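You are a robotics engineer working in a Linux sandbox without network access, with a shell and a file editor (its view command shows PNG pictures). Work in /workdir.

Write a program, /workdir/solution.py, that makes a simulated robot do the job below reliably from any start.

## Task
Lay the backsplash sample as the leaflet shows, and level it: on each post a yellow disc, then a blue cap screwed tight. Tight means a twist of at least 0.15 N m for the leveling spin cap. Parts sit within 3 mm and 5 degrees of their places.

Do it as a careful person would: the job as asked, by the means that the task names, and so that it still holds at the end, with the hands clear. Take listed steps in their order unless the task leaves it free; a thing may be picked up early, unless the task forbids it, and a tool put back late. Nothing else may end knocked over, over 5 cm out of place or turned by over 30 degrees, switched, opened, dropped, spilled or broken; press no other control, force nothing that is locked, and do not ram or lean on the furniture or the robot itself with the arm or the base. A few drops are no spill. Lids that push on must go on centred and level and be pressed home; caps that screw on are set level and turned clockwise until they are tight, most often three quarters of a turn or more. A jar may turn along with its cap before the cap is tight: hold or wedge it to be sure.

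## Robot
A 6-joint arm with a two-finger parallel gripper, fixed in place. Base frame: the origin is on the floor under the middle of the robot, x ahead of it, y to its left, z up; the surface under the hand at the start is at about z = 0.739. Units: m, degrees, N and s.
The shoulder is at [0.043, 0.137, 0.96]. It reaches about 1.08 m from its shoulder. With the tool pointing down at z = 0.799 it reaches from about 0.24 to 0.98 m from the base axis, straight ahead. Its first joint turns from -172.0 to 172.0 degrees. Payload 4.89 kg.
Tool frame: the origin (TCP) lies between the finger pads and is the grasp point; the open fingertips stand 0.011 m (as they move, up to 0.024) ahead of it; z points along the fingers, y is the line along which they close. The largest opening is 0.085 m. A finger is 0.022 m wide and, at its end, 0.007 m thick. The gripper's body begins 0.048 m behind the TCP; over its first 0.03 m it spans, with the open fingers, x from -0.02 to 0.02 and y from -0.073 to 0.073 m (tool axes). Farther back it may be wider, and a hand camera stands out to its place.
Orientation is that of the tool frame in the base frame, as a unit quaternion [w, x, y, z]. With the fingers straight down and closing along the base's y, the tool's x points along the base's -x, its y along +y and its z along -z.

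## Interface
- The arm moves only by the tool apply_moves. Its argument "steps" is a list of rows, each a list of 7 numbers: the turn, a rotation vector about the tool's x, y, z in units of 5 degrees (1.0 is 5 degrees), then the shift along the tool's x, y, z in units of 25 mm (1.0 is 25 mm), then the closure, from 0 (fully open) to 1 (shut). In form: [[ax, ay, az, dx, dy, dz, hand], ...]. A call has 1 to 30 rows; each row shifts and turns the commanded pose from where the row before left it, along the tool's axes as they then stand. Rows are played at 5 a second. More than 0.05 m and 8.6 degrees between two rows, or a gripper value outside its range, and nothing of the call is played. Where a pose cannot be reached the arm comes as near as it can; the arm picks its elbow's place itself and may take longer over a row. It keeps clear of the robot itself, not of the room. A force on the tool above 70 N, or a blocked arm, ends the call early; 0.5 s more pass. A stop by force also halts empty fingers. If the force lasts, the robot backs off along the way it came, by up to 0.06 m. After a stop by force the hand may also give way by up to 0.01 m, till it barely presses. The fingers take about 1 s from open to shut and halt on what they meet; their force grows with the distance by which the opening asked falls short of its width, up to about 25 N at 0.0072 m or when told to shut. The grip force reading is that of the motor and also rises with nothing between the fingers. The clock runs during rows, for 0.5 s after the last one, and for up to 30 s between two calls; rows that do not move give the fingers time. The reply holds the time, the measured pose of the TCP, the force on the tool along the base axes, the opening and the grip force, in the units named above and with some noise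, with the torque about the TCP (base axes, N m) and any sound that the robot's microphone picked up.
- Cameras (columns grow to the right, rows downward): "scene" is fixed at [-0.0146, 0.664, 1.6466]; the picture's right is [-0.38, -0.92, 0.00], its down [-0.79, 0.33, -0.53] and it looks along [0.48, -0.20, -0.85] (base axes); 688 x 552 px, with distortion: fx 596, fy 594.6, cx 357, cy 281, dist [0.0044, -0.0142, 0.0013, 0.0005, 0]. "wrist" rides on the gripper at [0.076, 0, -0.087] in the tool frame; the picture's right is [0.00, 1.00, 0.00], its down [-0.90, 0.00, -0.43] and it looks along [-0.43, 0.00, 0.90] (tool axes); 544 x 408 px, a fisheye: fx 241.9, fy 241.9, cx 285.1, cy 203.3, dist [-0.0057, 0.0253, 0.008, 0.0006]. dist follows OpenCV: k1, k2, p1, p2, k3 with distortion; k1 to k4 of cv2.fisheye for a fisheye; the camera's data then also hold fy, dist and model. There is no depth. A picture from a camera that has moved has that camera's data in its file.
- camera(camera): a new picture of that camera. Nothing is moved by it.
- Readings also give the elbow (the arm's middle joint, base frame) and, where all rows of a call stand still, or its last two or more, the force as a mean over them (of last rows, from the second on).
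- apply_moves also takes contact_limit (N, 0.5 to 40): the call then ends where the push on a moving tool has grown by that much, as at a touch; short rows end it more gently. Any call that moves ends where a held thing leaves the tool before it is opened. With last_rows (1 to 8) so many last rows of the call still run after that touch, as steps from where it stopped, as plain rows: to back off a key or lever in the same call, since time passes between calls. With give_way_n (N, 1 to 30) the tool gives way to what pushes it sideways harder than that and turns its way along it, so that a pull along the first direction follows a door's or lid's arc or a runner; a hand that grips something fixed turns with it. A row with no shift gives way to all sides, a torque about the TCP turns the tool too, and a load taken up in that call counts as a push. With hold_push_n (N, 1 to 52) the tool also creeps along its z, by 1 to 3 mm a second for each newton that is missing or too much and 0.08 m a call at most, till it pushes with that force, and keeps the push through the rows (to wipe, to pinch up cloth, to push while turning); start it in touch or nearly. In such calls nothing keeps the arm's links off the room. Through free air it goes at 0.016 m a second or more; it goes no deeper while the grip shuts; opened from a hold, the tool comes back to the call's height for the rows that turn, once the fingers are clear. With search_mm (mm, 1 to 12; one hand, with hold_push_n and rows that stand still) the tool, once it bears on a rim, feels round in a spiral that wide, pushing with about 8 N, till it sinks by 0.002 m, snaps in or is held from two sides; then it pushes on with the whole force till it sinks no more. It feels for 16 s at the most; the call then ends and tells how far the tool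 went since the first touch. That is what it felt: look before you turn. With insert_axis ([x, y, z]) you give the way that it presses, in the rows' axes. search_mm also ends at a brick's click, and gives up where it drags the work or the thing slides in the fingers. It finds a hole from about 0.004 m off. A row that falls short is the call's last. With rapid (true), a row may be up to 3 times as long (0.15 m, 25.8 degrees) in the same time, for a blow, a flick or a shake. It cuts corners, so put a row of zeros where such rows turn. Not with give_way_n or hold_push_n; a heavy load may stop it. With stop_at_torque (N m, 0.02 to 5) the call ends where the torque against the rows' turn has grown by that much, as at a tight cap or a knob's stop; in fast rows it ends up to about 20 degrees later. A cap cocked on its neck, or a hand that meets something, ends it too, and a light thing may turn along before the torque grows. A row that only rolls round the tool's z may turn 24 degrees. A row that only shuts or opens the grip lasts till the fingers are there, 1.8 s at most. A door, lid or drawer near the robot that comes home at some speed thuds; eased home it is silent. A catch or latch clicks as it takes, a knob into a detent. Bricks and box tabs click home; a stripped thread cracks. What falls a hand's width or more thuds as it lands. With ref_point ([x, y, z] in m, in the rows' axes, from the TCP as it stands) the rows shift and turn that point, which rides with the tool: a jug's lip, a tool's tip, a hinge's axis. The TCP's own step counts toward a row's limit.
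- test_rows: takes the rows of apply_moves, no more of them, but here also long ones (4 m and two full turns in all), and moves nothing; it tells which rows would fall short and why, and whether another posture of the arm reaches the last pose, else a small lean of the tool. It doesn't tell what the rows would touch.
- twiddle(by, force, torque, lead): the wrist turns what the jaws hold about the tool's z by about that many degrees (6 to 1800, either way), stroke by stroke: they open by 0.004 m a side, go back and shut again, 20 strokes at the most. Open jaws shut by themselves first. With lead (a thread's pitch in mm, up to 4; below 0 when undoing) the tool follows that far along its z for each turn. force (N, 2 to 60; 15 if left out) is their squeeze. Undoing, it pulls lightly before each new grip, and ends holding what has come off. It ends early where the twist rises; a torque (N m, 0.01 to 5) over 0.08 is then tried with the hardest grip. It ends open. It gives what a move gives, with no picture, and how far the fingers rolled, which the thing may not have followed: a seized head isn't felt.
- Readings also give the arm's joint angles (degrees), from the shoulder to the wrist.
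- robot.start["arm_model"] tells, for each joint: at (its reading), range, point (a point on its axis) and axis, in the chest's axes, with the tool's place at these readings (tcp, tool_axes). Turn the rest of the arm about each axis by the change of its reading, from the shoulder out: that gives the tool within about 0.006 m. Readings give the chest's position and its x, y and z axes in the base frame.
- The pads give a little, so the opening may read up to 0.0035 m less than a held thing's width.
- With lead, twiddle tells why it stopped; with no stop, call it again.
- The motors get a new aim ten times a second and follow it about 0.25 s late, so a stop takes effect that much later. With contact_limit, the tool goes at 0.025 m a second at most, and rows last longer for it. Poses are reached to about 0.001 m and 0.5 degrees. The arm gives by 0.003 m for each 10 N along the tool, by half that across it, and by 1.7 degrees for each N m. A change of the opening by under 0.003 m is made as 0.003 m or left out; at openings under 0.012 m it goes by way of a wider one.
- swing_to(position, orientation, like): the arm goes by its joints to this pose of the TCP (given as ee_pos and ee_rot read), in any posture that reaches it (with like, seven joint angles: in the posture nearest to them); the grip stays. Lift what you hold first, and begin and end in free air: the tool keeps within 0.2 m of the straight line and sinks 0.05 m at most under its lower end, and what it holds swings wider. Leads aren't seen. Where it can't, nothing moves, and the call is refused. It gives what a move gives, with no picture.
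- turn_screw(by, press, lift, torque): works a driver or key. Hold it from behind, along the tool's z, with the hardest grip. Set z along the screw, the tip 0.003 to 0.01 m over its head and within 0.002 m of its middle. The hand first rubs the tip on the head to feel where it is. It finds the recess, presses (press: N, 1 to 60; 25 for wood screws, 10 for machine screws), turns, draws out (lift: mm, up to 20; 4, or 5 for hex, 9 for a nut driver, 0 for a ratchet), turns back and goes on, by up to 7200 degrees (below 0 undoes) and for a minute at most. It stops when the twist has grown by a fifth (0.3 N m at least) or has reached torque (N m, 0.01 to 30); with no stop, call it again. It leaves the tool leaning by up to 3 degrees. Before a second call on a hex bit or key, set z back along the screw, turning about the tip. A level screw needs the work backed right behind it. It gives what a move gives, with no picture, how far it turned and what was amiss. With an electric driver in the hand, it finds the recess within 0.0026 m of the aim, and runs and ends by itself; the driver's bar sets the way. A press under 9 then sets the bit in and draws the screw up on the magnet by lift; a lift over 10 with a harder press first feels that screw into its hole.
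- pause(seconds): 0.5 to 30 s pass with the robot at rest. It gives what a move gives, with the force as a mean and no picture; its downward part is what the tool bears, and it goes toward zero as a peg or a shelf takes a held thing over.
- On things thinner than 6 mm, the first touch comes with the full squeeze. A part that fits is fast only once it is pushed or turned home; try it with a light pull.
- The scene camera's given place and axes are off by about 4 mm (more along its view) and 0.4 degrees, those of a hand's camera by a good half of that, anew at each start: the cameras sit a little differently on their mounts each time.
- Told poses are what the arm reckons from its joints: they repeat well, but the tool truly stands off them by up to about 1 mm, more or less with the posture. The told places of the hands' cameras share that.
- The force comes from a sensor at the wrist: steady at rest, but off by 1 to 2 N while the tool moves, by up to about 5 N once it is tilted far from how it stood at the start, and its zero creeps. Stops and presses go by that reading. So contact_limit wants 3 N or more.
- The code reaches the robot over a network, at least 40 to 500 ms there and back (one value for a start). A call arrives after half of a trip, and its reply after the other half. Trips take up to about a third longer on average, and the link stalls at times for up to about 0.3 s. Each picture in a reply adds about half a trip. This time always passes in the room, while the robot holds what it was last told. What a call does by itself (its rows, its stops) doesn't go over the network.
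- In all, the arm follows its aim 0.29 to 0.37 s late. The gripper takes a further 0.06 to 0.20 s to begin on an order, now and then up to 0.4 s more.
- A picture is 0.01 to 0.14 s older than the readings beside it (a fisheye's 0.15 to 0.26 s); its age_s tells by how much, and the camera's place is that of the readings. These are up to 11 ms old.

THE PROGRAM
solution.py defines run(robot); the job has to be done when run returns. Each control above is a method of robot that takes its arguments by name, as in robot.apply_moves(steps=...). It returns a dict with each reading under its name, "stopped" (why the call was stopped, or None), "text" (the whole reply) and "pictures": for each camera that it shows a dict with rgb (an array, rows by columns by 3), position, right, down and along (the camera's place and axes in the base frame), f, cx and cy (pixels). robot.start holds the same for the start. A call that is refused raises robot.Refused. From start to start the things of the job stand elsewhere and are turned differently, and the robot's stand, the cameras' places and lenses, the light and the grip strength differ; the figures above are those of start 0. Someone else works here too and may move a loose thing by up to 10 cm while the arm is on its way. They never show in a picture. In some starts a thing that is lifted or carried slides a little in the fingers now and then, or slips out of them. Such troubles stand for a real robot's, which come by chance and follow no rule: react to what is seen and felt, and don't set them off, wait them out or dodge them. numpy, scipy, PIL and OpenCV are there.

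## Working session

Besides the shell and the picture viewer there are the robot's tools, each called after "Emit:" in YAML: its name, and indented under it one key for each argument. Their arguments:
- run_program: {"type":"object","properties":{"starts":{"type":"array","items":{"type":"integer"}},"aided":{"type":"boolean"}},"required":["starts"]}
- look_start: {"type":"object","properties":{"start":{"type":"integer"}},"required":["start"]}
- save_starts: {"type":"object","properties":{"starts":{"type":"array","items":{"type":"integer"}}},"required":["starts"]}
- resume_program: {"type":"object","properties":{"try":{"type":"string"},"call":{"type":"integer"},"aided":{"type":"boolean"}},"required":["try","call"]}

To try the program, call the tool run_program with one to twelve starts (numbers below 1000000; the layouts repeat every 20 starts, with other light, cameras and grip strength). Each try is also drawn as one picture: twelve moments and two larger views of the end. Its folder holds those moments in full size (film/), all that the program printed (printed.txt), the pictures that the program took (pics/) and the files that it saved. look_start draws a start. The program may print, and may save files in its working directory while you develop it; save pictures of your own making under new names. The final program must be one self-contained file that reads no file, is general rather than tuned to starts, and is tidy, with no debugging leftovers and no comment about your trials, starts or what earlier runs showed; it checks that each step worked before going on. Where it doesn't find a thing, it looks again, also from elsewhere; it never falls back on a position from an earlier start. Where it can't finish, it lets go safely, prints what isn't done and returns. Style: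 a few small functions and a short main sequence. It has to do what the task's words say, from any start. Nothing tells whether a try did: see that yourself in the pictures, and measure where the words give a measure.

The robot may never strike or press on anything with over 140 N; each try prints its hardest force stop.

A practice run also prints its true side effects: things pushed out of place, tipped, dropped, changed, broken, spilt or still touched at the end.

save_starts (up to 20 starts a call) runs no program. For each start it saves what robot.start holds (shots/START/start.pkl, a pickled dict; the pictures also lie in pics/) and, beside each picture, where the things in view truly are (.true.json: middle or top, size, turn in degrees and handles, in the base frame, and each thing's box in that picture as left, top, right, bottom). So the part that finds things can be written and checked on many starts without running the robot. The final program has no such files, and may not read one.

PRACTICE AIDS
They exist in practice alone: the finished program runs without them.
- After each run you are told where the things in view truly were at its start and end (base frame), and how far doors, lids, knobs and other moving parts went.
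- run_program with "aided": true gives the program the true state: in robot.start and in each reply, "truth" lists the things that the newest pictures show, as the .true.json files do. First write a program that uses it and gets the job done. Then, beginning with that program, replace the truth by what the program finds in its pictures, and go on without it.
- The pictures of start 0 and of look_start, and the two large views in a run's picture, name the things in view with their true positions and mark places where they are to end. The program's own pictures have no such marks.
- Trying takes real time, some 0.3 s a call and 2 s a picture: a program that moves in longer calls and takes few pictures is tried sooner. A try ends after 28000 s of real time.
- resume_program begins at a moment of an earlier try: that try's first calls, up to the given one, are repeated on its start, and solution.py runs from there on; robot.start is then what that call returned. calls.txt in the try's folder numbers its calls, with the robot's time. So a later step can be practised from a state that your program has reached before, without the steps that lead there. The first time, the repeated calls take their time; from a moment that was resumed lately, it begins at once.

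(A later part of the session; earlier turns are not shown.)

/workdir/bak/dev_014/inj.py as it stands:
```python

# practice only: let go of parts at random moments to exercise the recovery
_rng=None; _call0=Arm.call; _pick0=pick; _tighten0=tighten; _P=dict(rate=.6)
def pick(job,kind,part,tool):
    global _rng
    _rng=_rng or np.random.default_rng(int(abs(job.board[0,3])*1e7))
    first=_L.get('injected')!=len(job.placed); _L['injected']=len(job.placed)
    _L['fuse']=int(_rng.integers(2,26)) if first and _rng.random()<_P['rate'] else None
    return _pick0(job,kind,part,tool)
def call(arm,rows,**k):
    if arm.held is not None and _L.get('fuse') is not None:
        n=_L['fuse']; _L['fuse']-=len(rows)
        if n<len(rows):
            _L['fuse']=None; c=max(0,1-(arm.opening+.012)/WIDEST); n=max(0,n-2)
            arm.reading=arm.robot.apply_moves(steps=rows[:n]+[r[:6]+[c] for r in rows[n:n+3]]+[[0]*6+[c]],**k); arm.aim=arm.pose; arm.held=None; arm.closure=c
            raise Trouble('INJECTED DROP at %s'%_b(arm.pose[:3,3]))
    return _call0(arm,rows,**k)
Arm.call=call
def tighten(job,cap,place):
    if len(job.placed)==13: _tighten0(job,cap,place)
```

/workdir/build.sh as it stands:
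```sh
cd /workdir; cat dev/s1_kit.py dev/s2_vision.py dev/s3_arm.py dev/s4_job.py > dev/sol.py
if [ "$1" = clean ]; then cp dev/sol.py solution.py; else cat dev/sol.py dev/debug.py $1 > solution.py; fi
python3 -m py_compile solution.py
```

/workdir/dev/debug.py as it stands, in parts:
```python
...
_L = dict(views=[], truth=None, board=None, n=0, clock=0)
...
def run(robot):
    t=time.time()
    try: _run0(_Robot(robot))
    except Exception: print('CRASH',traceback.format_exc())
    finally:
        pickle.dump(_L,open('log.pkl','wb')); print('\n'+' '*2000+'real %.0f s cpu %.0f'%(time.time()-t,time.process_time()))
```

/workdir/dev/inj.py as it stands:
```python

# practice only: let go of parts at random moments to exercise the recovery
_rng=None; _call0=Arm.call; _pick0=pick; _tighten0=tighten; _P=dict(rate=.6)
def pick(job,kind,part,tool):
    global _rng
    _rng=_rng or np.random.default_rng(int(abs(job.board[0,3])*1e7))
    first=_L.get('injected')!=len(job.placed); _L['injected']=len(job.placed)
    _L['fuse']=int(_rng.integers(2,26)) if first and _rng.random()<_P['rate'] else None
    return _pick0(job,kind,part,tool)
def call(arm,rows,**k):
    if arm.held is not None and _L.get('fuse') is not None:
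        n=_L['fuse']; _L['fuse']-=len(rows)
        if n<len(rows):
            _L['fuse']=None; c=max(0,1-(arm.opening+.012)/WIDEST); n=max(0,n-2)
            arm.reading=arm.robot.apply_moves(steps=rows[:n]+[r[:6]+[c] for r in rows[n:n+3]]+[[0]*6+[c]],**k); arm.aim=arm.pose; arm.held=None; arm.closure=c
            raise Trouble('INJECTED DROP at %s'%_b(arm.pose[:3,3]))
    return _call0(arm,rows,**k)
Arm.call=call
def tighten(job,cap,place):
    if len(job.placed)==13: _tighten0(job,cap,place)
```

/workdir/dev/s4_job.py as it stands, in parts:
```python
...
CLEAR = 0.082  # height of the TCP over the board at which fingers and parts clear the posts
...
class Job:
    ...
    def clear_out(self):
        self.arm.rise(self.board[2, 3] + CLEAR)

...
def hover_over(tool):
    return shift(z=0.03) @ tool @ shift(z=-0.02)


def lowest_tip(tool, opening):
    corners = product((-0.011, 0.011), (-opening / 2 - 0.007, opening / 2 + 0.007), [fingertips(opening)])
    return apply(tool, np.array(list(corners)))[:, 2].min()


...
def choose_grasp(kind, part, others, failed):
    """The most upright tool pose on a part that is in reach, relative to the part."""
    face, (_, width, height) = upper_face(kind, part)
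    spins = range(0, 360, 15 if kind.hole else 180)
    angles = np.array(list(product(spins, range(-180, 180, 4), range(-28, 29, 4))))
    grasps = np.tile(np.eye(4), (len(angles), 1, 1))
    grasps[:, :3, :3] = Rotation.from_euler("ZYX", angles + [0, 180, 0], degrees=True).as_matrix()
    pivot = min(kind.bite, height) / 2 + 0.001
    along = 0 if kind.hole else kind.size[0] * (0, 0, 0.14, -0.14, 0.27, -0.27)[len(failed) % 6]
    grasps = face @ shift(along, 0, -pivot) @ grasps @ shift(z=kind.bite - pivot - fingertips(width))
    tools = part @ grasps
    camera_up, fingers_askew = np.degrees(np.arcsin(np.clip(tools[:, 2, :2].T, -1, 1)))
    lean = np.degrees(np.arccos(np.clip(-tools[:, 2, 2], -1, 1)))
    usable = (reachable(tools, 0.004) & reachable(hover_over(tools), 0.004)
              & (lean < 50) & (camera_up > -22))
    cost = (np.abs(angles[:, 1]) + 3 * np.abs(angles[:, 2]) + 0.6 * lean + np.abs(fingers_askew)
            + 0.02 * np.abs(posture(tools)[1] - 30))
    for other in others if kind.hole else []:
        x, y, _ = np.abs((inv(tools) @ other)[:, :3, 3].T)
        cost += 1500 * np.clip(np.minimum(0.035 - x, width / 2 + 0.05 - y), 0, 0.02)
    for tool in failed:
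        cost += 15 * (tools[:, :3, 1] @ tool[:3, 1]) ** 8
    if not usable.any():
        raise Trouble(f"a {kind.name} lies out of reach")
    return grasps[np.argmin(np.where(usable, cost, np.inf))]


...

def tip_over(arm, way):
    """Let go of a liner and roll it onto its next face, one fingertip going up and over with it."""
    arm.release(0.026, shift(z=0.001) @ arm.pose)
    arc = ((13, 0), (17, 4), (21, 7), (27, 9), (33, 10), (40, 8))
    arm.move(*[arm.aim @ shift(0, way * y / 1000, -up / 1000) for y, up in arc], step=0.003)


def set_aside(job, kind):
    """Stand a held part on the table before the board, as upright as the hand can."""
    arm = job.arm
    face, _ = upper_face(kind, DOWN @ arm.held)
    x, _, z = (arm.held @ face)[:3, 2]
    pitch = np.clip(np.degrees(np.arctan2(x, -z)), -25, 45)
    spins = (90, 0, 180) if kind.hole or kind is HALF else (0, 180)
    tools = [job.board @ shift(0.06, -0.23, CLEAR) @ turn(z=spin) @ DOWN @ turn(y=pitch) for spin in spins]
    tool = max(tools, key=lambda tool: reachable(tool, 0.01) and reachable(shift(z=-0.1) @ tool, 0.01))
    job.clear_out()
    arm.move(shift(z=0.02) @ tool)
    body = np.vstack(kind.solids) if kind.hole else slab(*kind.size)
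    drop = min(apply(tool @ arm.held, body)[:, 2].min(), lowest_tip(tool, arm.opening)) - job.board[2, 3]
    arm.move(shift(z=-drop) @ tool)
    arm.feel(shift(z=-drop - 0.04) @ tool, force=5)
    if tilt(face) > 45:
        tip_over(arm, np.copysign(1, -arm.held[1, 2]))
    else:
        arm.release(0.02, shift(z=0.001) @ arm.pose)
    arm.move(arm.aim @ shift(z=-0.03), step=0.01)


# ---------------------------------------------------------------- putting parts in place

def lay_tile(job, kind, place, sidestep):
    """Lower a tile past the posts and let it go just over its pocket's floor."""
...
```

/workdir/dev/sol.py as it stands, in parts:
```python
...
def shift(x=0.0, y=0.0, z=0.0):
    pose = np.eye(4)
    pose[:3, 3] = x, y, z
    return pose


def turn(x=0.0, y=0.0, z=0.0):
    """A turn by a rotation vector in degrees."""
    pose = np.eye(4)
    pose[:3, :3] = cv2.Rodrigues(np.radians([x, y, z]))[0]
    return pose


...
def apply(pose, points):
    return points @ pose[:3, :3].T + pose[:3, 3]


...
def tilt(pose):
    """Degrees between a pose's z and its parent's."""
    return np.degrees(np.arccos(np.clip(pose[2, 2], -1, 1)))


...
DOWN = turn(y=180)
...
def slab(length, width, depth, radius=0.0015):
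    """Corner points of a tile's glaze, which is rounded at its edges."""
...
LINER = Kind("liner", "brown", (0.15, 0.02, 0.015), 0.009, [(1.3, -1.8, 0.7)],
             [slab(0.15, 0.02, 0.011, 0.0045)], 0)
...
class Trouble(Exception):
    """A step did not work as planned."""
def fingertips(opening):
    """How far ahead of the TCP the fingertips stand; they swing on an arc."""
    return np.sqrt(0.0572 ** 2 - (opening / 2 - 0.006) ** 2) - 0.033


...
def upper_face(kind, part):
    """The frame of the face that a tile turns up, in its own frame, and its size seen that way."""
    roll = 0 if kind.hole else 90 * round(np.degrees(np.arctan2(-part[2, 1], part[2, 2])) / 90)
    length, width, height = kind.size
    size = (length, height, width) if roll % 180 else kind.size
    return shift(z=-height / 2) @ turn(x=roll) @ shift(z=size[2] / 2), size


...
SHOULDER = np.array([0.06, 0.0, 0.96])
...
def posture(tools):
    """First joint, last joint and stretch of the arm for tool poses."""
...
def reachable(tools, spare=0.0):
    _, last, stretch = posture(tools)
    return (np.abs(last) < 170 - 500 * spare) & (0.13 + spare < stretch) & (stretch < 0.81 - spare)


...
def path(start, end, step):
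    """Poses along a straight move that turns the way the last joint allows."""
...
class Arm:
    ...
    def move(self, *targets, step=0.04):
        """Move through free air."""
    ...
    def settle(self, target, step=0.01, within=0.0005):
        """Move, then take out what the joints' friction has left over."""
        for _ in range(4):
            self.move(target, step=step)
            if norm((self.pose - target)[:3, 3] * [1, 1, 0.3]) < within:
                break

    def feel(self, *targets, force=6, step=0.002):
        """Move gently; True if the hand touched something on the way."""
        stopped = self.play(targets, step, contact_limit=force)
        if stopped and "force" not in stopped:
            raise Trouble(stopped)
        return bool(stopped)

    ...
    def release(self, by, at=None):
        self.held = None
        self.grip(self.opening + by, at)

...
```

Emit:
run_program:
  starts: [24,27,4]
  aided: true

```text
start 24: the program ran to its end; ended at 553 s after 317 calls; force stops 0; side effects: none; picture: runs/019_start24/film.png
truly, at the start (base frame, m): slim white tile middle [0.357, 0.585, 0.773], turned -49.0 degrees; slim white tile middle [0.727, 0.165, 0.773], turned -49.0 degrees; green half tile middle [0.827, 0.293, 0.773], turned -49.0 degrees; slim green tile middle [0.417, 0.638, 0.773], turned -49.0 degrees; green half tile middle [0.887, 0.346, 0.773], turned -49.0 degrees; slim white tile middle [0.477, 0.691, 0.773], turned -49.0 degrees; slim white tile middle [0.787, 0.217, 0.773], turned -49.0 degrees; brown liner tile middle [0.526, 0.734, 0.776], turned -49.0 degrees; brown liner tile middle [0.564, 0.767, 0.776], turned -49.0 degrees; glaze shield disc middle [0.286, 0.689, 0.77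], turned -49.0 degrees; glaze shield disc middle [0.342, 0.738, 0.77], turned -49.0 degrees; glaze shield disc middle [0.398, 0.788, 0.77], turned -49.0 degrees; glaze shield disc middle [0.455, 0.837, 0.77], turned -49.0 degrees; leveling spin cap middle [0.736, 0.027, 0.759], turned -14.0 degrees; leveling spin cap middle [0.902, 0.237, 0.771], turned 28.0 degrees; leveling spin cap middle [0.972, 0.288, 0.771], turned -102.0 degrees
truly, at the end (base frame, m): slim white tile middle [0.606, 0.329, 0.777], turned -49.0 degrees; green half tile middle [0.827, 0.293, 0.773], turned -49.0 degrees; slim green tile middle [0.417, 0.638, 0.773], turned -49.0 degrees; green half tile middle [0.887, 0.346, 0.773], turned -49.0 degrees; slim white tile middle [0.477, 0.691, 0.773], turned -49.0 degrees; slim white tile middle [0.787, 0.217, 0.773], turned -49.0 degrees; brown liner tile middle [0.677, 0.145, 0.756], turned -47.0 degrees; brown liner tile middle [0.564, 0.767, 0.776], turned -49.0 degrees; glaze shield disc middle [0.342, 0.738, 0.77], turned -49.0 degrees; glaze shield disc middle [0.398, 0.788, 0.77], turned -49.0 degrees; glaze shield disc middle [0.455, 0.837, 0.77], turned -49.0 degrees; leveling spin cap middle [0.736, 0.027, 0.759], turned -14.0 degrees; leveling spin cap middle [0.902, 0.237, 0.771], turned 28.0 degrees; leveling spin cap middle [0.972, 0.288, 0.771], turned -102.0 degrees; leveling spin cap middle [1.054, 0.245, 0.767], turned -117.0 degrees; backsplash sample backer middle [0.604, 0.429, 0.785], turned -49.0 degrees
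 0.0269 0.0  
  #313 547s _exp/grip [ 259.6 -136.3   10.7] F [-0.3, -0.3, 0.9] Tz -0.02 op 0.0147 27.6  
  #314 548s _exp/move [ 259.3 -136.6   51.2] F [-0.3, 0.1, -1.1] Tz -0.02 op 0.0147 28.0  
  #315 549s _exp/move [ 260.4 -118.1   52.6] F [-1.0, -0.6, -0.1] Tz -0.02 op 0.0147 28.1  
  #316 551s _exp/settle/move [ 260.2 -118.6   24.1] F [0.0, 0.0, -0.2] Tz -0.01 op 0.0147 27.5  
  #317 553s _exp/release/grip [ 260.3 -118.5   24.2] F [0.1, 0.0, 0.8] Tz -0.01 op 0.0544 0.1  

                                                                                                                                                                                                                                                                                                                                                                                                                                                                                                                                                                                                                                                                                                                                                                                                                                                                                                                                                                                                                                                                                                                                                                                                                                                                                                                                                                                                                                                                                                                                                                                                                                                                                                                                                                                                                                                                                                                                                                                              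                                                                                  real 562 s cpu 19

start 27: the program ran to its end; ended at 524 s after 321 calls; force stops 0; side effects: none; picture: runs/019_start27/film.png
truly, at the start (base frame, m): slim white tile middle [0.263, 0.606, 0.762], turned -39.0 degrees; slim white tile middle [0.699, 0.255, 0.762], turned -39.0 degrees; green half tile middle [0.776, 0.398, 0.762], turned -39.0 degrees; slim green tile middle [0.313, 0.668, 0.762], turned -39.0 degrees; green half tile middle [0.826, 0.461, 0.762], turned -39.0 degrees; slim white tile middle [0.363, 0.731, 0.762], turned -39.0 degrees; slim white tile middle [0.749, 0.317, 0.762], turned -39.0 degrees; brown liner tile middle [0.404, 0.781, 0.765], turned -39.0 degrees; brown liner tile middle [0.435, 0.82, 0.765], turned -39.0 degrees; glaze shield disc middle [0.175, 0.696, 0.759], turned -39.0 degrees; glaze shield disc middle [0.222, 0.755, 0.759], turned -39.0 degrees; glaze shield disc middle [0.269, 0.813, 0.759], turned -39.0 degrees; glaze shield disc middle [0.316, 0.871, 0.759], turned -39.0 degrees; leveling spin cap middle [0.829, 0.217, 0.76], turned 69.0 degrees; leveling spin cap middle [0.868, 0.391, 0.76], turned -11.0 degrees; leveling spin cap middle [0.921, 0.315, 0.76], turned -66.0 degrees
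truly, at the end (base frame, m): slim white tile middle [0.263, 0.606, 0.762], turned -39.0 degrees; slim white tile middle [0.551, 0.396, 0.766], turned -39.0 degrees; green half tile middle [0.776, 0.398, 0.762], turned -39.0 degrees; slim green tile middle [0.313, 0.668, 0.762], turned -39.0 degrees; green half tile middle [0.826, 0.46, 0.762], turned -39.0 degrees; slim white tile middle [0.363, 0.73, 0.762], turned -39.0 degrees; slim white tile middle [0.749, 0.317, 0.762], turned -39.0 degrees; brown liner tile middle [0.6, 0.146, 0.745], turned 50.0 degrees; brown liner tile middle [0.435, 0.82, 0.765], turned -39.0 degrees; glaze shield disc middle [0.175, 0.696, 0.759], turned -39.0 degrees; glaze shield disc middle [0.222, 0.754, 0.759], turned -39.0 degrees; glaze shield disc middle [0.269, 0.813, 0.759], turned -39.0 degrees; glaze shield disc middle [0.316, 0.871, 0.759], turned -39.0 degrees; leveling spin cap middle [0.829, 0.217, 0.76], turned 69.0 degrees; leveling spin cap middle [0.868, 0.391, 0.76], turned -11.0 degrees; leveling spin cap middle [0.921, 0.315, 0.76], turned -66.0 degrees
0.1   13.8] F [-1.8, -0.8, 13.1] Tz 0.03 op 0.028 1.7  
  #319 521s _exp/settle/move [ 276.2 -230.2   13.5] F [-3.5, -0.8, 16.4] Tz 0.02 op 0.0288 2.3  
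  #320 523s _exp/grip [ 276.4 -229.6   14.5] F [-3.2, 0.0, 17.8] Tz 0.03 op 0.0 12.8  
  #321 524s _exp/move [ 276.1 -229.8   45.7] F [0.8, -0.4, 0.0] Tz 0.01 op 0.0 18.6 STOP stopped in row 2: the held thing left the tool 
Trying again stopped in row 2: the held thing left the tool; the commanded pose is now the measured one

                                                                                                                                                                                                                                                                                                                                                                                                                                                                                                                                                                                                                                                                                                                                                                                                                                                                                                                                                                                                                                                                                                                                                                                                                                                                                                                                                                                                                                                                                                                                                                                                                                                                                                                                                                                                                                                                                                                                                                                                                                                                                real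 781 s cpu 21

start 4: the program ran to its end; ended at 681 s after 338 calls; force stops 0; side effects: none; picture: runs/019_start4/film.png
truly, at the start (base frame, m): slim white tile middle [0.357, 0.585, 0.767], turned -49.0 degrees; slim white tile middle [0.727, 0.165, 0.767], turned -49.0 degrees; green half tile middle [0.827, 0.293, 0.767], turned -49.0 degrees; slim green tile middle [0.417, 0.638, 0.767], turned -49.0 degrees; green half tile middle [0.887, 0.346, 0.767], turned -49.0 degrees; slim white tile middle [0.477, 0.691, 0.767], turned -49.0 degrees; slim white tile middle [0.787, 0.217, 0.767], turned -49.0 degrees; brown liner tile middle [0.526, 0.734, 0.77], turned -49.0 degrees; brown liner tile middle [0.564, 0.767, 0.77], turned -49.0 degrees; glaze shield disc middle [0.286, 0.689, 0.764], turned -49.0 degrees; glaze shield disc middle [0.342, 0.738, 0.764], turned -49.0 degrees; glaze shield disc middle [0.398, 0.788, 0.764], turned -49.0 degrees; glaze shield disc middle [0.455, 0.837, 0.764], turned -49.0 degrees; leveling spin cap middle [0.736, 0.027, 0.753], turned -14.0 degrees; leveling spin cap middle [0.902, 0.237, 0.765], turned 28.0 degrees; leveling spin cap middle [0.972, 0.288, 0.765], turned -102.0 degrees
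truly, at the end (base frame, m): slim white tile middle [0.357, 0.585, 0.767], turned -49.0 degrees; slim white tile middle [0.606, 0.329, 0.771], turned -49.0 degrees; green half tile middle [0.827, 0.292, 0.767], turned -49.0 degrees; slim green tile middle [0.417, 0.637, 0.767], turned -49.0 degrees; green half tile middle [0.887, 0.345, 0.767], turned -49.0 degrees; slim white tile middle [0.477, 0.69, 0.767], turned -49.0 degrees; slim white tile middle [0.787, 0.217, 0.767], turned -49.0 degrees; brown liner tile middle [0.601, 0.084, 0.75], turned -139.0 degrees; brown liner tile middle [0.564, 0.766, 0.77], turned -49.0 degrees; glaze shield disc middle [0.286, 0.688, 0.764], turned -49.0 degrees; glaze shield disc middle [0.342, 0.738, 0.764], turned -49.0 degrees; glaze shield disc middle [0.398, 0.787, 0.764], turned -49.0 degrees; glaze shield disc middle [0.455, 0.837, 0.764], turned -49.0 degrees; leveling spin cap middle [0.736, 0.027, 0.753], turned -14.0 degrees; leveling spin cap middle [0.902, 0.237, 0.765], turned 28.0 degrees; leveling spin cap middle [0.972, 0.288, 0.765], turned -102.0 degrees
 [-0.5, -0.9, -0.2] Tz -0.04 op 0.0 26.7  
  #335 672s _exp/move [ 260.5 -230.2   29.3] F [-0.1, 0.1, 0.2] Tz -0.03 op 0.0 26.9  
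  #336 675s _exp/feel [ 260.3 -230.9   10.9] F [-0.2, -0.1, 0.5] Tz 0.01 op 0.0 27.3 STOP stopped in row 12: the force on the tool changed by as much as was asked 
  #337 677s _exp/release/grip [ 262.2 -229.7   13.8] F [-0.4, -0.6, 2.3] Tz -0.04 op 0.0055 0.1  
  #338 680s _exp/move [ 234.3 -229.8   14.6] F [-0.2, -1.0, -0.2] Tz 0.05 op 0.006 0.0  

                                                                                                                                                                                                                                                                                                                                                                                                                                                                                                                                                                                                                                                                                                                                                                                                                                                                                                                                                                                                                                                                                                                                                                                                                                                                                                                                                                                                                                                                                                                                                                                                                                                                                                                                                                                                                                                                                                                                                                                                                                                                                real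 831 s cpu 21
```

```bash
cd /workdir && sed -i "s/' '\*2000+'real/' '*2500+'real/" dev/debug.py; for s in 24 27 4; do echo == $s; grep -E "STATE|Trying" runs/019_start$s/printed.txt | cut -c1-80 | sed 's/STATE //' | uniq; done
```

```text
== 24
None -> 0 [ 258.6 -231.4  -16.2] 180
Trying again stopped in row 3: the held thing left the tool; the commanded pose 
(0, 'E', 3.5, 0, 0.02) -> 0 [ 260.3 -235.5  -16.2] 180
(0, 'S', 25, 4, 0.0227, 0.0227) -> 0 [ 289.7 -229.4  -16.2] 90
(0, 'E', 5, 0, 0.02) -> 90 [ 260.2 -132.8  -14.2] 1
(90, 'E', 2.5, 0, 0.0147) -> 180 [ 260.9 -133.5  -16.2] 180
Trying again stopped in row 2: the held thing left the tool; the commanded pose 
(180, 'S', 15, 3, 0.0203) -> 180 [ 260.9 -133.5  -16.2] 180
Trying again the arm fell short of its aim
(180, 'S', 15, 3, 0.0203) -> 180 [ 261.  -145.5  -16.2] 1
(180, 'T', 15, 0.03, 0.02) -> 180 [ 261.  -145.5  -16.2] 1
(180, 'E', 3.5, 20, 0.0) -> 180 [ 261.  -145.5  -16.2] 1
(180, 'E', 2, 0, 0.0) -> 180 [ 261.  -145.5  -16.2] 1
(180, 'S', 20, 3, 0.0, 0.0) -> 180 [ 261.  -145.5  -16.2] 1
(180, 'E', 3.5, 0, 0.0) -> 180 [ 261.  -145.5  -16.2] 1
(180, 'S', 25, 4, 0.0, 0.0) -> 180 [ 261.  -145.5  -16.2] 1
(180, 'E', 5, 0, 0.0) -> 180 [ 261.  -145.5  -16.2] 1
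(180, 'S', 15, 3, 0.0, 0.0) -> 180 [ 261.  -145.5  -16.2] 1
(180, 'E', 7, 0, 0.0) -> 180 [ 261.  -145.5  -16.2] 1
(180, 'T', 15, 0.03, 0.0) -> 180 [ 261.  -145.5  -16.2] 1
(180, 'E', 3.5, 20, 0.0) -> 180 [ 261.  -145.5  -16.2] 1
(180, 'E', 2, 0, 0.0) -> 180 [ 261.  -145.5  -16.2] 1
(180, 'S', 20, 3, 0.0, 0.0) -> 180 [ 261.  -145.5  -16.2] 1
(180, 'E', 3.5, 0, 0.0) -> 180 [ 261.  -145.5  -16.2] 1
(180, 'S', 25, 4, 0.0, 0.0) -> 180 [ 261.  -145.5  -16.2] 1
(180, 'E', 5, 0, 0.0) -> 180 [ 261.  -145.5  -16.2] 1
(180, 'S', 15, 3, 0.0, 0.0) -> 180 [ 246.8 -234.3  -16.2] 180
(180, 'E', 7, 0, 0.02) -> 90 [ 259.7 -136.4  -14.2] 180
== 27
None -> 0 [ 260.2 -228.9  -16.2] 180
Trying again stopped in row 2: the held thing left the tool; the commanded pose 
(0, 'S', 20, 3, 0.012) -> 0 [ 259.4 -216.7  -16.2] 179
(0, 'E', 3.5, 0, 0.02) -> 90 [ 260.8 -130.8  -14.2] 179
(90, 'B', 45, 0, 0.0153, 0.0148) -> 0 [ 272.1 -230.9  -16.2] 90
Trying again stopped in row 2: the held thing left the tool; the commanded pose 
(0, 'S', 25, 4, 0.0127) -> 0 [ 260.1 -230.3  -16.2] 90
(0, 'E', 5, 0, 0.02) -> 90 [ 261.3 -133.   -14.2] 180
(90, 'E', 2.5, 0, 0.0148) -> 180 [ 259.9 -132.8  -16.2] 3
(180, 'S', 15, 3, 0.0196, 0.0196) -> 90 [ 275.7 -230.5  -14.2] 90
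(90, 'E', 2.5, 0, 0.0148) -> 180 [ 261.3 -133.   -16.2] 2
Trying again stopped in row 2: the held thing left the tool; the commanded pose 
(180, 'E', 7, 0, 0.0196) -> 180 [ 261.3 -133.   -16.2] 2
Trying again stopped in row 2: the held thing left the tool; the commanded pose 
(180, 'T', 15, 0.03, 0.0196) -> 180 [ 261.3 -133.   -16.2] 2
Trying again stopped in row 2: the held thing left the tool; the commanded pose 
(180, 'E', 3.5, 20, 0.0196) -> 180 [ 260.2 -130.   -16.2] 2
Trying again stopped in row 2: the held thing left the tool; the commanded pose 
(180, 'E', 2, 0, 0.0196) -> 180 [ 260.5 -127.2  -16.2] 1
(180, 'S', 20, 3, 0.0209, 0.0204) -> 90 [ 276.3 -231.3  -14.2] 90
(90, 'E', 2.5, 0, 0.0148) -> 180 [ 261.6 -130.2  -16.2] 179
Trying again stopped in row 2: the held thing left the tool; the commanded pose 
(180, 'E', 3.5, 0, 0.0196) -> 180 [ 261.9 -127.4  -16.2] 180
(180, 'S', 25, 4, 0.022, 0.022) -> 180 [ 291.9 -231.6  -16.2] 89
(180, 'E', 5, 0, 0.02) -> 90 [ 260.6 -132.2  -14.2] 1
(90, 'E', 2.5, 0, 0.0148) -> 0 [ 257.8 -131.9  -16.2] 180
Trying again stopped in row 3: the held thing left the tool; the commanded pose 
(0, 'S', 15, 3, 0.0069) -> 0 [ 258.9 -128.5  -16.2] 180
Trying again the arm fell short of its aim
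(0, 'E', 7, 0, 0.02) -> 0 [ 256.9 -127.5  -16.2] 180
Trying again the arm fell short of its aim
(0, 'T', 15, 0.03, 0.02) -> 0 [ 258.9 -128.5  -16.2] 180
Trying again the arm fell short of its aim
(0, 'E', 3.5, 20, 0.02) -> 0 [ 259.4 -130.7  -16.2] 1
Trying again the arm fell short of its aim
(0, 'E', 2, 0, 0.0204) -> 0 [ 259.1 -133.5  -16.2] 2
(0, 'S', 20, 3, 0.0216, 0.0216) -> 90 [ 276.5 -229.9  -14.2] 90
(90, 'B', 45, 0, 0.0148, 0.0148) -> 90 [ 276.5 -229.9  -14.2] 90
Trying again stopped in row 2: the held thing left the tool; the commanded pose 
== 4
None -> 0 [ 259.1 -229.9  -16.5] 180
(0, 'E', 7, 0, 0.0199) -> 90 [ 261.6 -134.8  -14.5] 1
(90, 'E', 2.5, 0, 0.0151) -> 180 [ 260.2 -136.3  -16.5] 3
Trying again the arm fell short of its aim
(180, 'T', 15, 0.03, 0.0199) -> 180 [ 260.2 -136.3  -16.5] 3
Trying again stopped in row 2: the held thing left the tool; the commanded pose 
(180, 'E', 3.5, 20, 0.0197) -> 180 [ 259.1 -130.   -16.5] 1
Trying again stopped in row 2: the held thing left the tool; the commanded pose 
(180, 'E', 2, 0, 0.0197) -> 180 [ 259.9 -130.7  -16.5] 180
(180, 'S', 20, 3, 0.0209, 0.0209) -> 90 [ 274.8 -230.4  -14.5] 90
(90, 'B', 45, 0, 0.0149, 0.0149) -> 0 [ 269.8 -230.   -16.5] 90
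(0, 'E', 3.5, 0, 0.0199) -> 90 [ 260.7 -132.8  -14.5] 180
Trying again stopped in row 2: the held thing left the tool; the commanded pose 
(90, 'B', 45, 0, 0.0149) -> 90 [ 262.2 -134.1  -14.5] 1
(90, 'E', 2.5, 0, 0.0151) -> 180 [ 259.2 -131.5  -16.5] 1
(180, 'S', 25, 4, 0.0223, 0.0221) -> 90 [ 274.  -229.7  -14.5] 90
(90, 'E', 2.5, 0, 0.0149) -> 180 [ 260.  -132.1  -16.5] 180
Trying again stopped in row 2: the held thing left the tool; the commanded pose 
(180, 'E', 5, 0, 0.0197) -> 180 [ 259.7 -127.9  -16.5] 180
(180, 'S', 15, 3, 0.0204, 0.0197) -> 90 [ 276.2 -230.3  -14.5] 90
(90, 'B', 45, 0, 0.0151, 0.0149) -> 0 [ 269.7 -228.6  -16.5] 90
(0, 'E', 7, 0, 0.0199) -> 90 [ 260.2 -136.3  -14.5] 179
(90, 'B', 45, 0, 0.0149, 0.0149) -> 0 [ 270.4 -229.2  -16.5] 90
(0, 'T', 15, 0.03, 0.0199) -> 0 [ 259.8 -229.2  -16.5] 1
(0, 'E', 3.5, 20, 0.0199) -> 90 [ 259.3 -132.9  -14.5] 180
(90, 'E', 2.5, 0, 0.0151) -> 180 [ 260.6 -131.4  -16.5] 178
Trying again stopped in row 2: the held thing left the tool; the commanded pose 
(180, 'E', 2, 0, 0.0199) -> 180 [ 261.8 -127.   -16.5] 180
(180, 'S', 20, 3, 0.0211, 0.0211) -> 90 [ 274.  -229.7  -14.5] 90
(90, 'B', 45, 0, 0.0149, 0.0149) -> 0 [ 269.8 -230.   -16.5] 91
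(0, 'E', 3.5, 0, 0.0199) -> 90 [ 260.2 -134.9  -14.5] 1
(90, 'B', 45, 0, 0.0149, 0.0149) -> 0 [ 269.8 -230.   -16.5] 90
```

```bash
cd /workdir && grep -h "meet the robot" runs/01[3-9]*/printed.txt | cut -c1-190 | head -8; cat > tmp/reach2.py <<'EOF'
import sys,glob,json
sys.path.insert(0,'dev')
from sol import *
for s in range(20):
    T=[]
    for f in glob.glob('shots/%d/pics/*.true.json'%s):
        j=json.load(open(f)); T+= j if isinstance(j,list) else j.get('things',[])
    b=[t for t in T if 'backer' in t['name']]
    w=[t for t in T if 'green tile' in t['name']][0]
    c=np.array(w['centre']); yaw=w['yaw']
    B=shift(*c)@turn(z=yaw)@shift(.28,0.0,0)
    row=[]
    for x in (.06,.2):
      for spin,roll,pitch in ((0,0,0),(90,45,0),(90,-45,0),(0,0,45),(90,0,45),(180,0,45)):
        t=B@shift(x,-.23,0.0)@turn(z=spin)@DOWN@turn(x=roll)@turn(y=pitch); p=posture(t); w=(t@shift(z=-.242))[:2,3]-SHOULDER[:2]
        row.append('%.2f/%4d'%(p[2],p[1]))
      row.append('|')
    print(s,B[:2,3].round(2),round(yaw),*row)
EOF
python3 tmp/reach2.py
```

```text
  #131 227s _take/approach/move [  58.1 -244.1   83.1] F [-0.1, 0.7, 0.3] Tz -0.03 op 0.0465 0.0  {'out of reach, approached as far as the arm can': "row 6 (row 6: the arm would meet the rob
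  #134 231s _take/approach/move [  58.5 -243.9   84.1] F [0.2, 0.4, -0.1] Tz -0.01 op 0.0465 0.1  {'out of reach, approached as far as the arm can': "row 6 (row 6: the arm would meet the rob
  #137 235s _take/approach/move [  58.5 -243.6   84.9] F [0.3, 0.2, 0.3] Tz 0.0 op 0.0465 0.1  {'out of reach, approached as far as the arm can': "row 4 (row 4: the arm would meet the robot'
  #140 238s _take/approach/move [  58.2 -244.4   83.9] F [0.2, 0.5, 0.4] Tz -0.02 op 0.0465 0.0  {'out of reach, approached as far as the arm can': "row 4 (row 4: the arm would meet the robo
  #143 242s _take/approach/move [  58.7 -243.5   84.8] F [0.6, 0.6, 0.0] Tz -0.01 op 0.0465 0.0  {'out of reach, approached as far as the arm can': "row 4 (row 4: the arm would meet the robo
  #182 304s _take/approach/move [  57.7 -245.5   85.2] F [0.3, 0.7, 0.3] Tz -0.02 op 0.0465 0.0  {'out of reach, approached as far as the arm can': "row 4 (row 4: the arm would meet the robo
  #185 307s _take/approach/move [  58.4 -245.5   86. ] F [0.6, 0.7, -0.4] Tz -0.02 op 0.0465 0.0  {'out of reach, approached as far as the arm can': "row 4 (row 4: the arm would meet the rob
  #188 311s _take/approach/move [  59.2 -245.5   86.2] F [0.2, 0.9, 0.2] Tz -0.03 op 0.0465 0.1  {'out of reach, approached as far as the arm can': "row 4 (row 4: the arm would meet the robo
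0 [0.55 0.35] -52 0.26/  57 0.26/  -9 0.35/ -60 0.35/  29 0.46/ -16 0.26/ -99 | 0.32/  41 0.27/ -37 0.45/ -68 0.45/  21 0.50/ -26 0.27/-127 |
1 [0.58 0.31] -50 0.28/  47 0.26/ -25 0.40/ -65 0.40/  24 0.47/ -21 0.26/-115 | 0.36/  35 0.29/ -48 0.51/ -71 0.51/  18 0.52/ -31 0.29/-138 |
2 [ 0.58 -0.13] -97 0.21/  44 0.19/ -22 0.33/ -69 0.33/  20 0.40/ -22 0.19/-112 | 0.28/  30 0.22/ -51 0.44/ -75 0.44/  14 0.45/ -33 0.22/-141 |
3 [0.54 0.33] -51 0.25/  53 0.24/ -14 0.35/ -63 0.35/  26 0.45/ -18 0.24/-104 | 0.31/  37 0.26/ -42 0.46/ -70 0.46/  19 0.49/ -28 0.26/-132 |
4 [0.6  0.43] -49 0.35/  62 0.35/  -8 0.43/ -53 0.43/  36 0.55/ -14 0.35/ -98 | 0.40/  48 0.36/ -31 0.52/ -62 0.52/  27 0.58/ -23 0.36/-121 |
5 [0.39 0.46] -40 0.21/  64 0.24/   5 0.28/ -58 0.28/  31 0.42/ -12 0.24/ -84 | 0.25/  44 0.22/ -27 0.38/ -68 0.38/  21 0.44/ -23 0.22/-117 |
6 [0.45 0.43] -45 0.23/  63 0.25/   2 0.30/ -58 0.30/  31 0.43/ -12 0.25/ -87 | 0.27/  44 0.23/ -29 0.40/ -67 0.40/  22 0.46/ -23 0.23/-119 |
7 [0.53 0.49] -39 0.35/  59 0.34/ -13 0.44/ -56 0.44/  33 0.55/ -16 0.34/-103 | 0.40/  46 0.35/ -35 0.53/ -64 0.53/  25 0.58/ -24 0.35/-125 |
8 [0.35 0.48] -39 0.21/  70 0.26/  13 0.26/ -55 0.26/  34 0.42/  -9 0.26/ -76 | 0.23/  48 0.22/ -19 0.35/ -66 0.35/  23 0.43/ -20 0.22/-109 |
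9 [0.53 0.49] -49 0.33/  73 0.37/   7 0.38/ -46 0.38/  43 0.54/  -8 0.37/ -82 | 0.36/  56 0.34/ -17 0.45/ -57 0.45/  32 0.55/ -17 0.34/-107 |
10 [0.45 0.4 ] -50 0.21/  67 0.25/  10 0.27/ -57 0.27/  32 0.41/ -10 0.25/ -79 | 0.24/  45 0.21/ -23 0.36/ -67 0.36/  22 0.43/ -22 0.21/-113 |
11 [0.49 0.49] -40 0.31/  62 0.31/  -6 0.39/ -55 0.39/  34 0.51/ -14 0.31/ -96 | 0.36/  47 0.32/ -31 0.48/ -63 0.48/  26 0.54/ -23 0.32/-121 |
12 [0.51 0.39] -43 0.27/  52 0.25/ -17 0.37/ -63 0.37/  26 0.46/ -19 0.25/-107 | 0.33/  37 0.28/ -43 0.48/ -70 0.48/  19 0.50/ -29 0.28/-133 |
13 [0.47 0.43] -45 0.25/  63 0.27/   0 0.33/ -57 0.33/  32 0.45/ -13 0.27/ -89 | 0.29/  45 0.26/ -29 0.42/ -66 0.42/  23 0.48/ -23 0.26/-119 |
14 [0.54 0.42] -51 0.29/  67 0.31/   2 0.35/ -52 0.35/  37 0.49/ -11 0.31/ -87 | 0.32/  50 0.30/ -25 0.44/ -62 0.44/  27 0.51/ -21 0.30/-115 |
15 [0.51 0.42] -50 0.27/  66 0.29/   2 0.33/ -54 0.33/  35 0.47/ -11 0.29/ -87 | 0.30/  48 0.27/ -26 0.42/ -64 0.42/  25 0.49/ -22 0.27/-116 |
16 [0.39 0.45] -40 0.21/  62 0.24/   4 0.29/ -59 0.29/  30 0.41/ -12 0.24/ -85 | 0.25/  42 0.22/ -29 0.38/ -68 0.38/  21 0.44/ -24 0.22/-119 |
17 [0.38 0.47] -38 0.22/  64 0.25/   4 0.30/ -57 0.30/  32 0.43/ -12 0.25/ -85 | 0.26/  44 0.23/ -27 0.39/ -67 0.39/  22 0.45/ -23 0.23/-117 |
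18 [0.48 0.43] -51 0.25/  71 0.29/  12 0.30/ -51 0.30/  38 0.45/  -8 0.29/ -77 | 0.27/  51 0.25/ -18 0.38/ -63 0.38/  26 0.46/ -19 0.25/-108 |
19 [0.4  0.45] -39 0.22/  61 0.24/   1 0.30/ -60 0.30/  29 0.42/ -13 0.24/ -88 | 0.26/  42 0.23/ -31 0.39/ -69 0.39/  20 0.45/ -24 0.23/-121 |
```

```bash
cd /workdir && python3 - <<'EOF'
s=open('dev/s4_job.py').read()
a=s.index('def tip_over'); b=s.index('# ---------------------------------------------------------------- putting parts in place')
s=s[:a]+'''def set_aside(job, kind):
    """Stand a held part on the table before the board; a toppled liner is rolled onto its next face."""
    arm = job.arm
    face, _ = upper_face(kind, DOWN @ arm.held)
    x, _, z = (arm.held @ face)[:3, 2]
    roll = 0 if tilt(face) < 45 else -45 if arm.held[1, 2] > 0.7 else 45
    lean = DOWN @ turn(x=roll) @ turn(y=np.clip(np.degrees(np.arctan2(x, -z)), -25, 45))
    spins = (90, 270) if roll else (0, 180)
    tool = max((job.board @ shift(0.22, -0.23, CLEAR) @ turn(z=spin) @ lean for spin in spins),
               key=lambda tool: reachable(tool, 0.01) * posture(tool)[2])
    job.clear_out()
    arm.move(shift(z=0.02) @ tool)
    body = np.vstack(kind.solids) if kind.hole else slab(*kind.size)
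    drop = min(apply(tool @ arm.held, body)[:, 2].min(), lowest_tip(tool, arm.opening)) - job.board[2, 3]
    arm.move(shift(z=-drop) @ tool)
    arm.feel(shift(z=-drop - 0.04) @ tool, force=4 if roll else 5)
    if roll:  # the lower finger stays put and is then drawn out level from under the part
        arm.release(0.006, arm.pose @ shift(y=-0.003 * np.sign(roll)))
        arm.move(shift(*-0.04 * tool[:2, 2], 0.002) @ arm.aim, step=0.003)
    else:
        arm.release(0.02, shift(z=0.001) @ arm.pose)
        arm.move(arm.aim @ shift(z=-0.03), step=0.01)


'''+s[b:]
old=s[s.index('    spins = range(0, 360, 15 if kind.hole else 180)'):s.index('    tools = part @ grasps')]
new='''    on_its_back = kind is LINER and tilt(part) > 135  # pinched askew, so that the hand can roll it far enough
    bite, rolls = (0.0068, [-18]) if on_its_back else (kind.bite, range(-28, 29, 4))
    angles = np.array(list(product(range(0, 360, 15 if kind.hole else 180), range(-180, 180, 4), rolls)))
    grasps = np.tile(np.eye(4), (len(angles), 1, 1))
    grasps[:, :3, :3] = Rotation.from_euler("ZYX", angles + [0, 180, 0], degrees=True).as_matrix()
    pivot = min(bite, height) / 2 + 0.001
    along = 0 if kind.hole else kind.size[0] * (0, 0, 0.14, -0.14, 0.27, -0.27)[len(failed) % 6]
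    grasps = face @ shift(along, 0, -pivot) @ grasps @ shift(z=bite - pivot - fingertips(width))
'''
s=s.replace(old,new)
s=s.replace('''    cost = (np.abs(angles[:, 1]) + 3 * np.abs(angles[:, 2]) + 0.6 * lean + np.abs(fingers_askew)
            + 0.02 * np.abs(posture(tools)[1] - 30))
''','''    _, last, stretch = posture(hover_over(tools))
    cost = (np.abs(angles[:, 1]) + 3 * np.abs(angles[:, 2]) + 0.6 * lean + np.abs(fingers_askew)
            + 0.02 * np.abs(last - 30) + 500 * np.maximum(0.2 - stretch, 0))
''')
open('dev/s4_job.py','w').write(s)
EOF
grep -h "GRASP" runs/016_start33/printed.txt | head -20 | awk '{print}' | sort | uniq -c | sort -rn | head -12;  grep -B4 -m1 "meet the robot" runs/016_start33/printed.txt | cut -c1-150; grep -l "meet the robot" runs/*/printed.txt; cat tmp/sum.sh
```

```text
      1     GRASP rel 64 lean 48 [-0.67 24.52  0.36]
      1     GRASP rel 56 lean 49 [-1.44 25.24  0.36]
      1     GRASP rel 0 lean 5 [ 57.88 102.43   0.67]
      1     GRASP rel 0 lean 3 [16.85 61.45  0.25]
      1     GRASP rel 0 lean 0 [18.62 63.01  0.26]
      1     GRASP rel 0 lean 0 [18.6  63.09  0.26]
      1     GRASP rel 0 lean 0 [18.53 62.81  0.26]
      1     GRASP rel 0 lean 0 [18.49 33.49  0.26]
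      1     GRASP rel 0 lean 0 [18.45 33.45  0.26]
      1     GRASP rel 0 lean 0 [18.39 62.52  0.26]
      1     GRASP rel 0 lean 0 [18.38 62.37  0.26]
      1     GRASP rel 0 lean 0 [17.59 32.59  0.25]
  #129 224s search/look_at/move [  65.  -190.   170.6] F [0.5, 0.1, -0.3] Tz -0.02 op 0.0853 0.1  
  view 32 _search/search/look_at
    fit loose q=0.99 cap at [  60.4 -229.   -11.6] tilt 0.0 ERR [0.1 0.  1.5] truetilt 0
    TRUTH [60, -229, -13]/76/0 [410, 115, -1]/-72/0 [367, 210, -1]/84/0 FOUND [60, -229, -1]/0
  #131 227s _take/approach/move [  58.1 -244.1   83.1] F [-0.1, 0.7, 0.3] Tz -0.03 op 0.0465 0.0  {'out of reach, approached as far as the arm can': "
runs/016_start33/printed.txt
for d in /workdir/runs/$1_start${2:-*}; do echo "--- ${d##*/}"; grep "=== PART\|Trying\|CRASH\|Stopped\|sample is\|Error\|TRUTH" $d/printed.txt | awk '/=== PART/{p="P"$3" "$4; next} /TRUTH/{if(!T) next} {if(p!="") printf "%s: ",p; p=""; sub(/Trying again: /,""); print}' T=$3 | cut -c1-220 | uniq -c | sed 's/^ *1 //; s/^ *//'; done
```

```bash
cd /workdir && cat dev/inj.py > dev/inj2.py && cat >> dev/inj2.py <<'EOF'
_P['rate']=.3; _pick1=pick; _C={}
def pick(job,kind,part,tool):
    arm=job.arm; n=len(job.placed); c=_C.get(n,0)
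    if kind is LINER or n in (14,16): _L['injected']=n
    _pick1(job,kind,part,tool); _C[n]=c+1
    if kind is LINER and c==0:
        t=job.board@shift(.26,-.1207,-.012)@DOWN@shift(z=-.006-fingertips(.02))
        arm.move(shift(z=.06)@t); arm.settle(shift(z=.001)@t); arm.release(.04); raise Trouble('INJECTED EDGE')
    if kind is LINER and c==1 and n==8 and 60<tilt(part)<120:
        arm.held=arm.held@shift(z=-.015)@turn(y=180); raise Trouble('INJECTED WRONG WAY')
    if n in (14,16) and c==0:
        arm.move(job.board@shift(.28,.02 if n==14 else -.2,.1)@DOWN@turn(y=55)); arm.release(.03); raise Trouble('INJECTED TUMBLE')
EOF
sh build.sh dev/inj2.py
```

```text
(no output)
```

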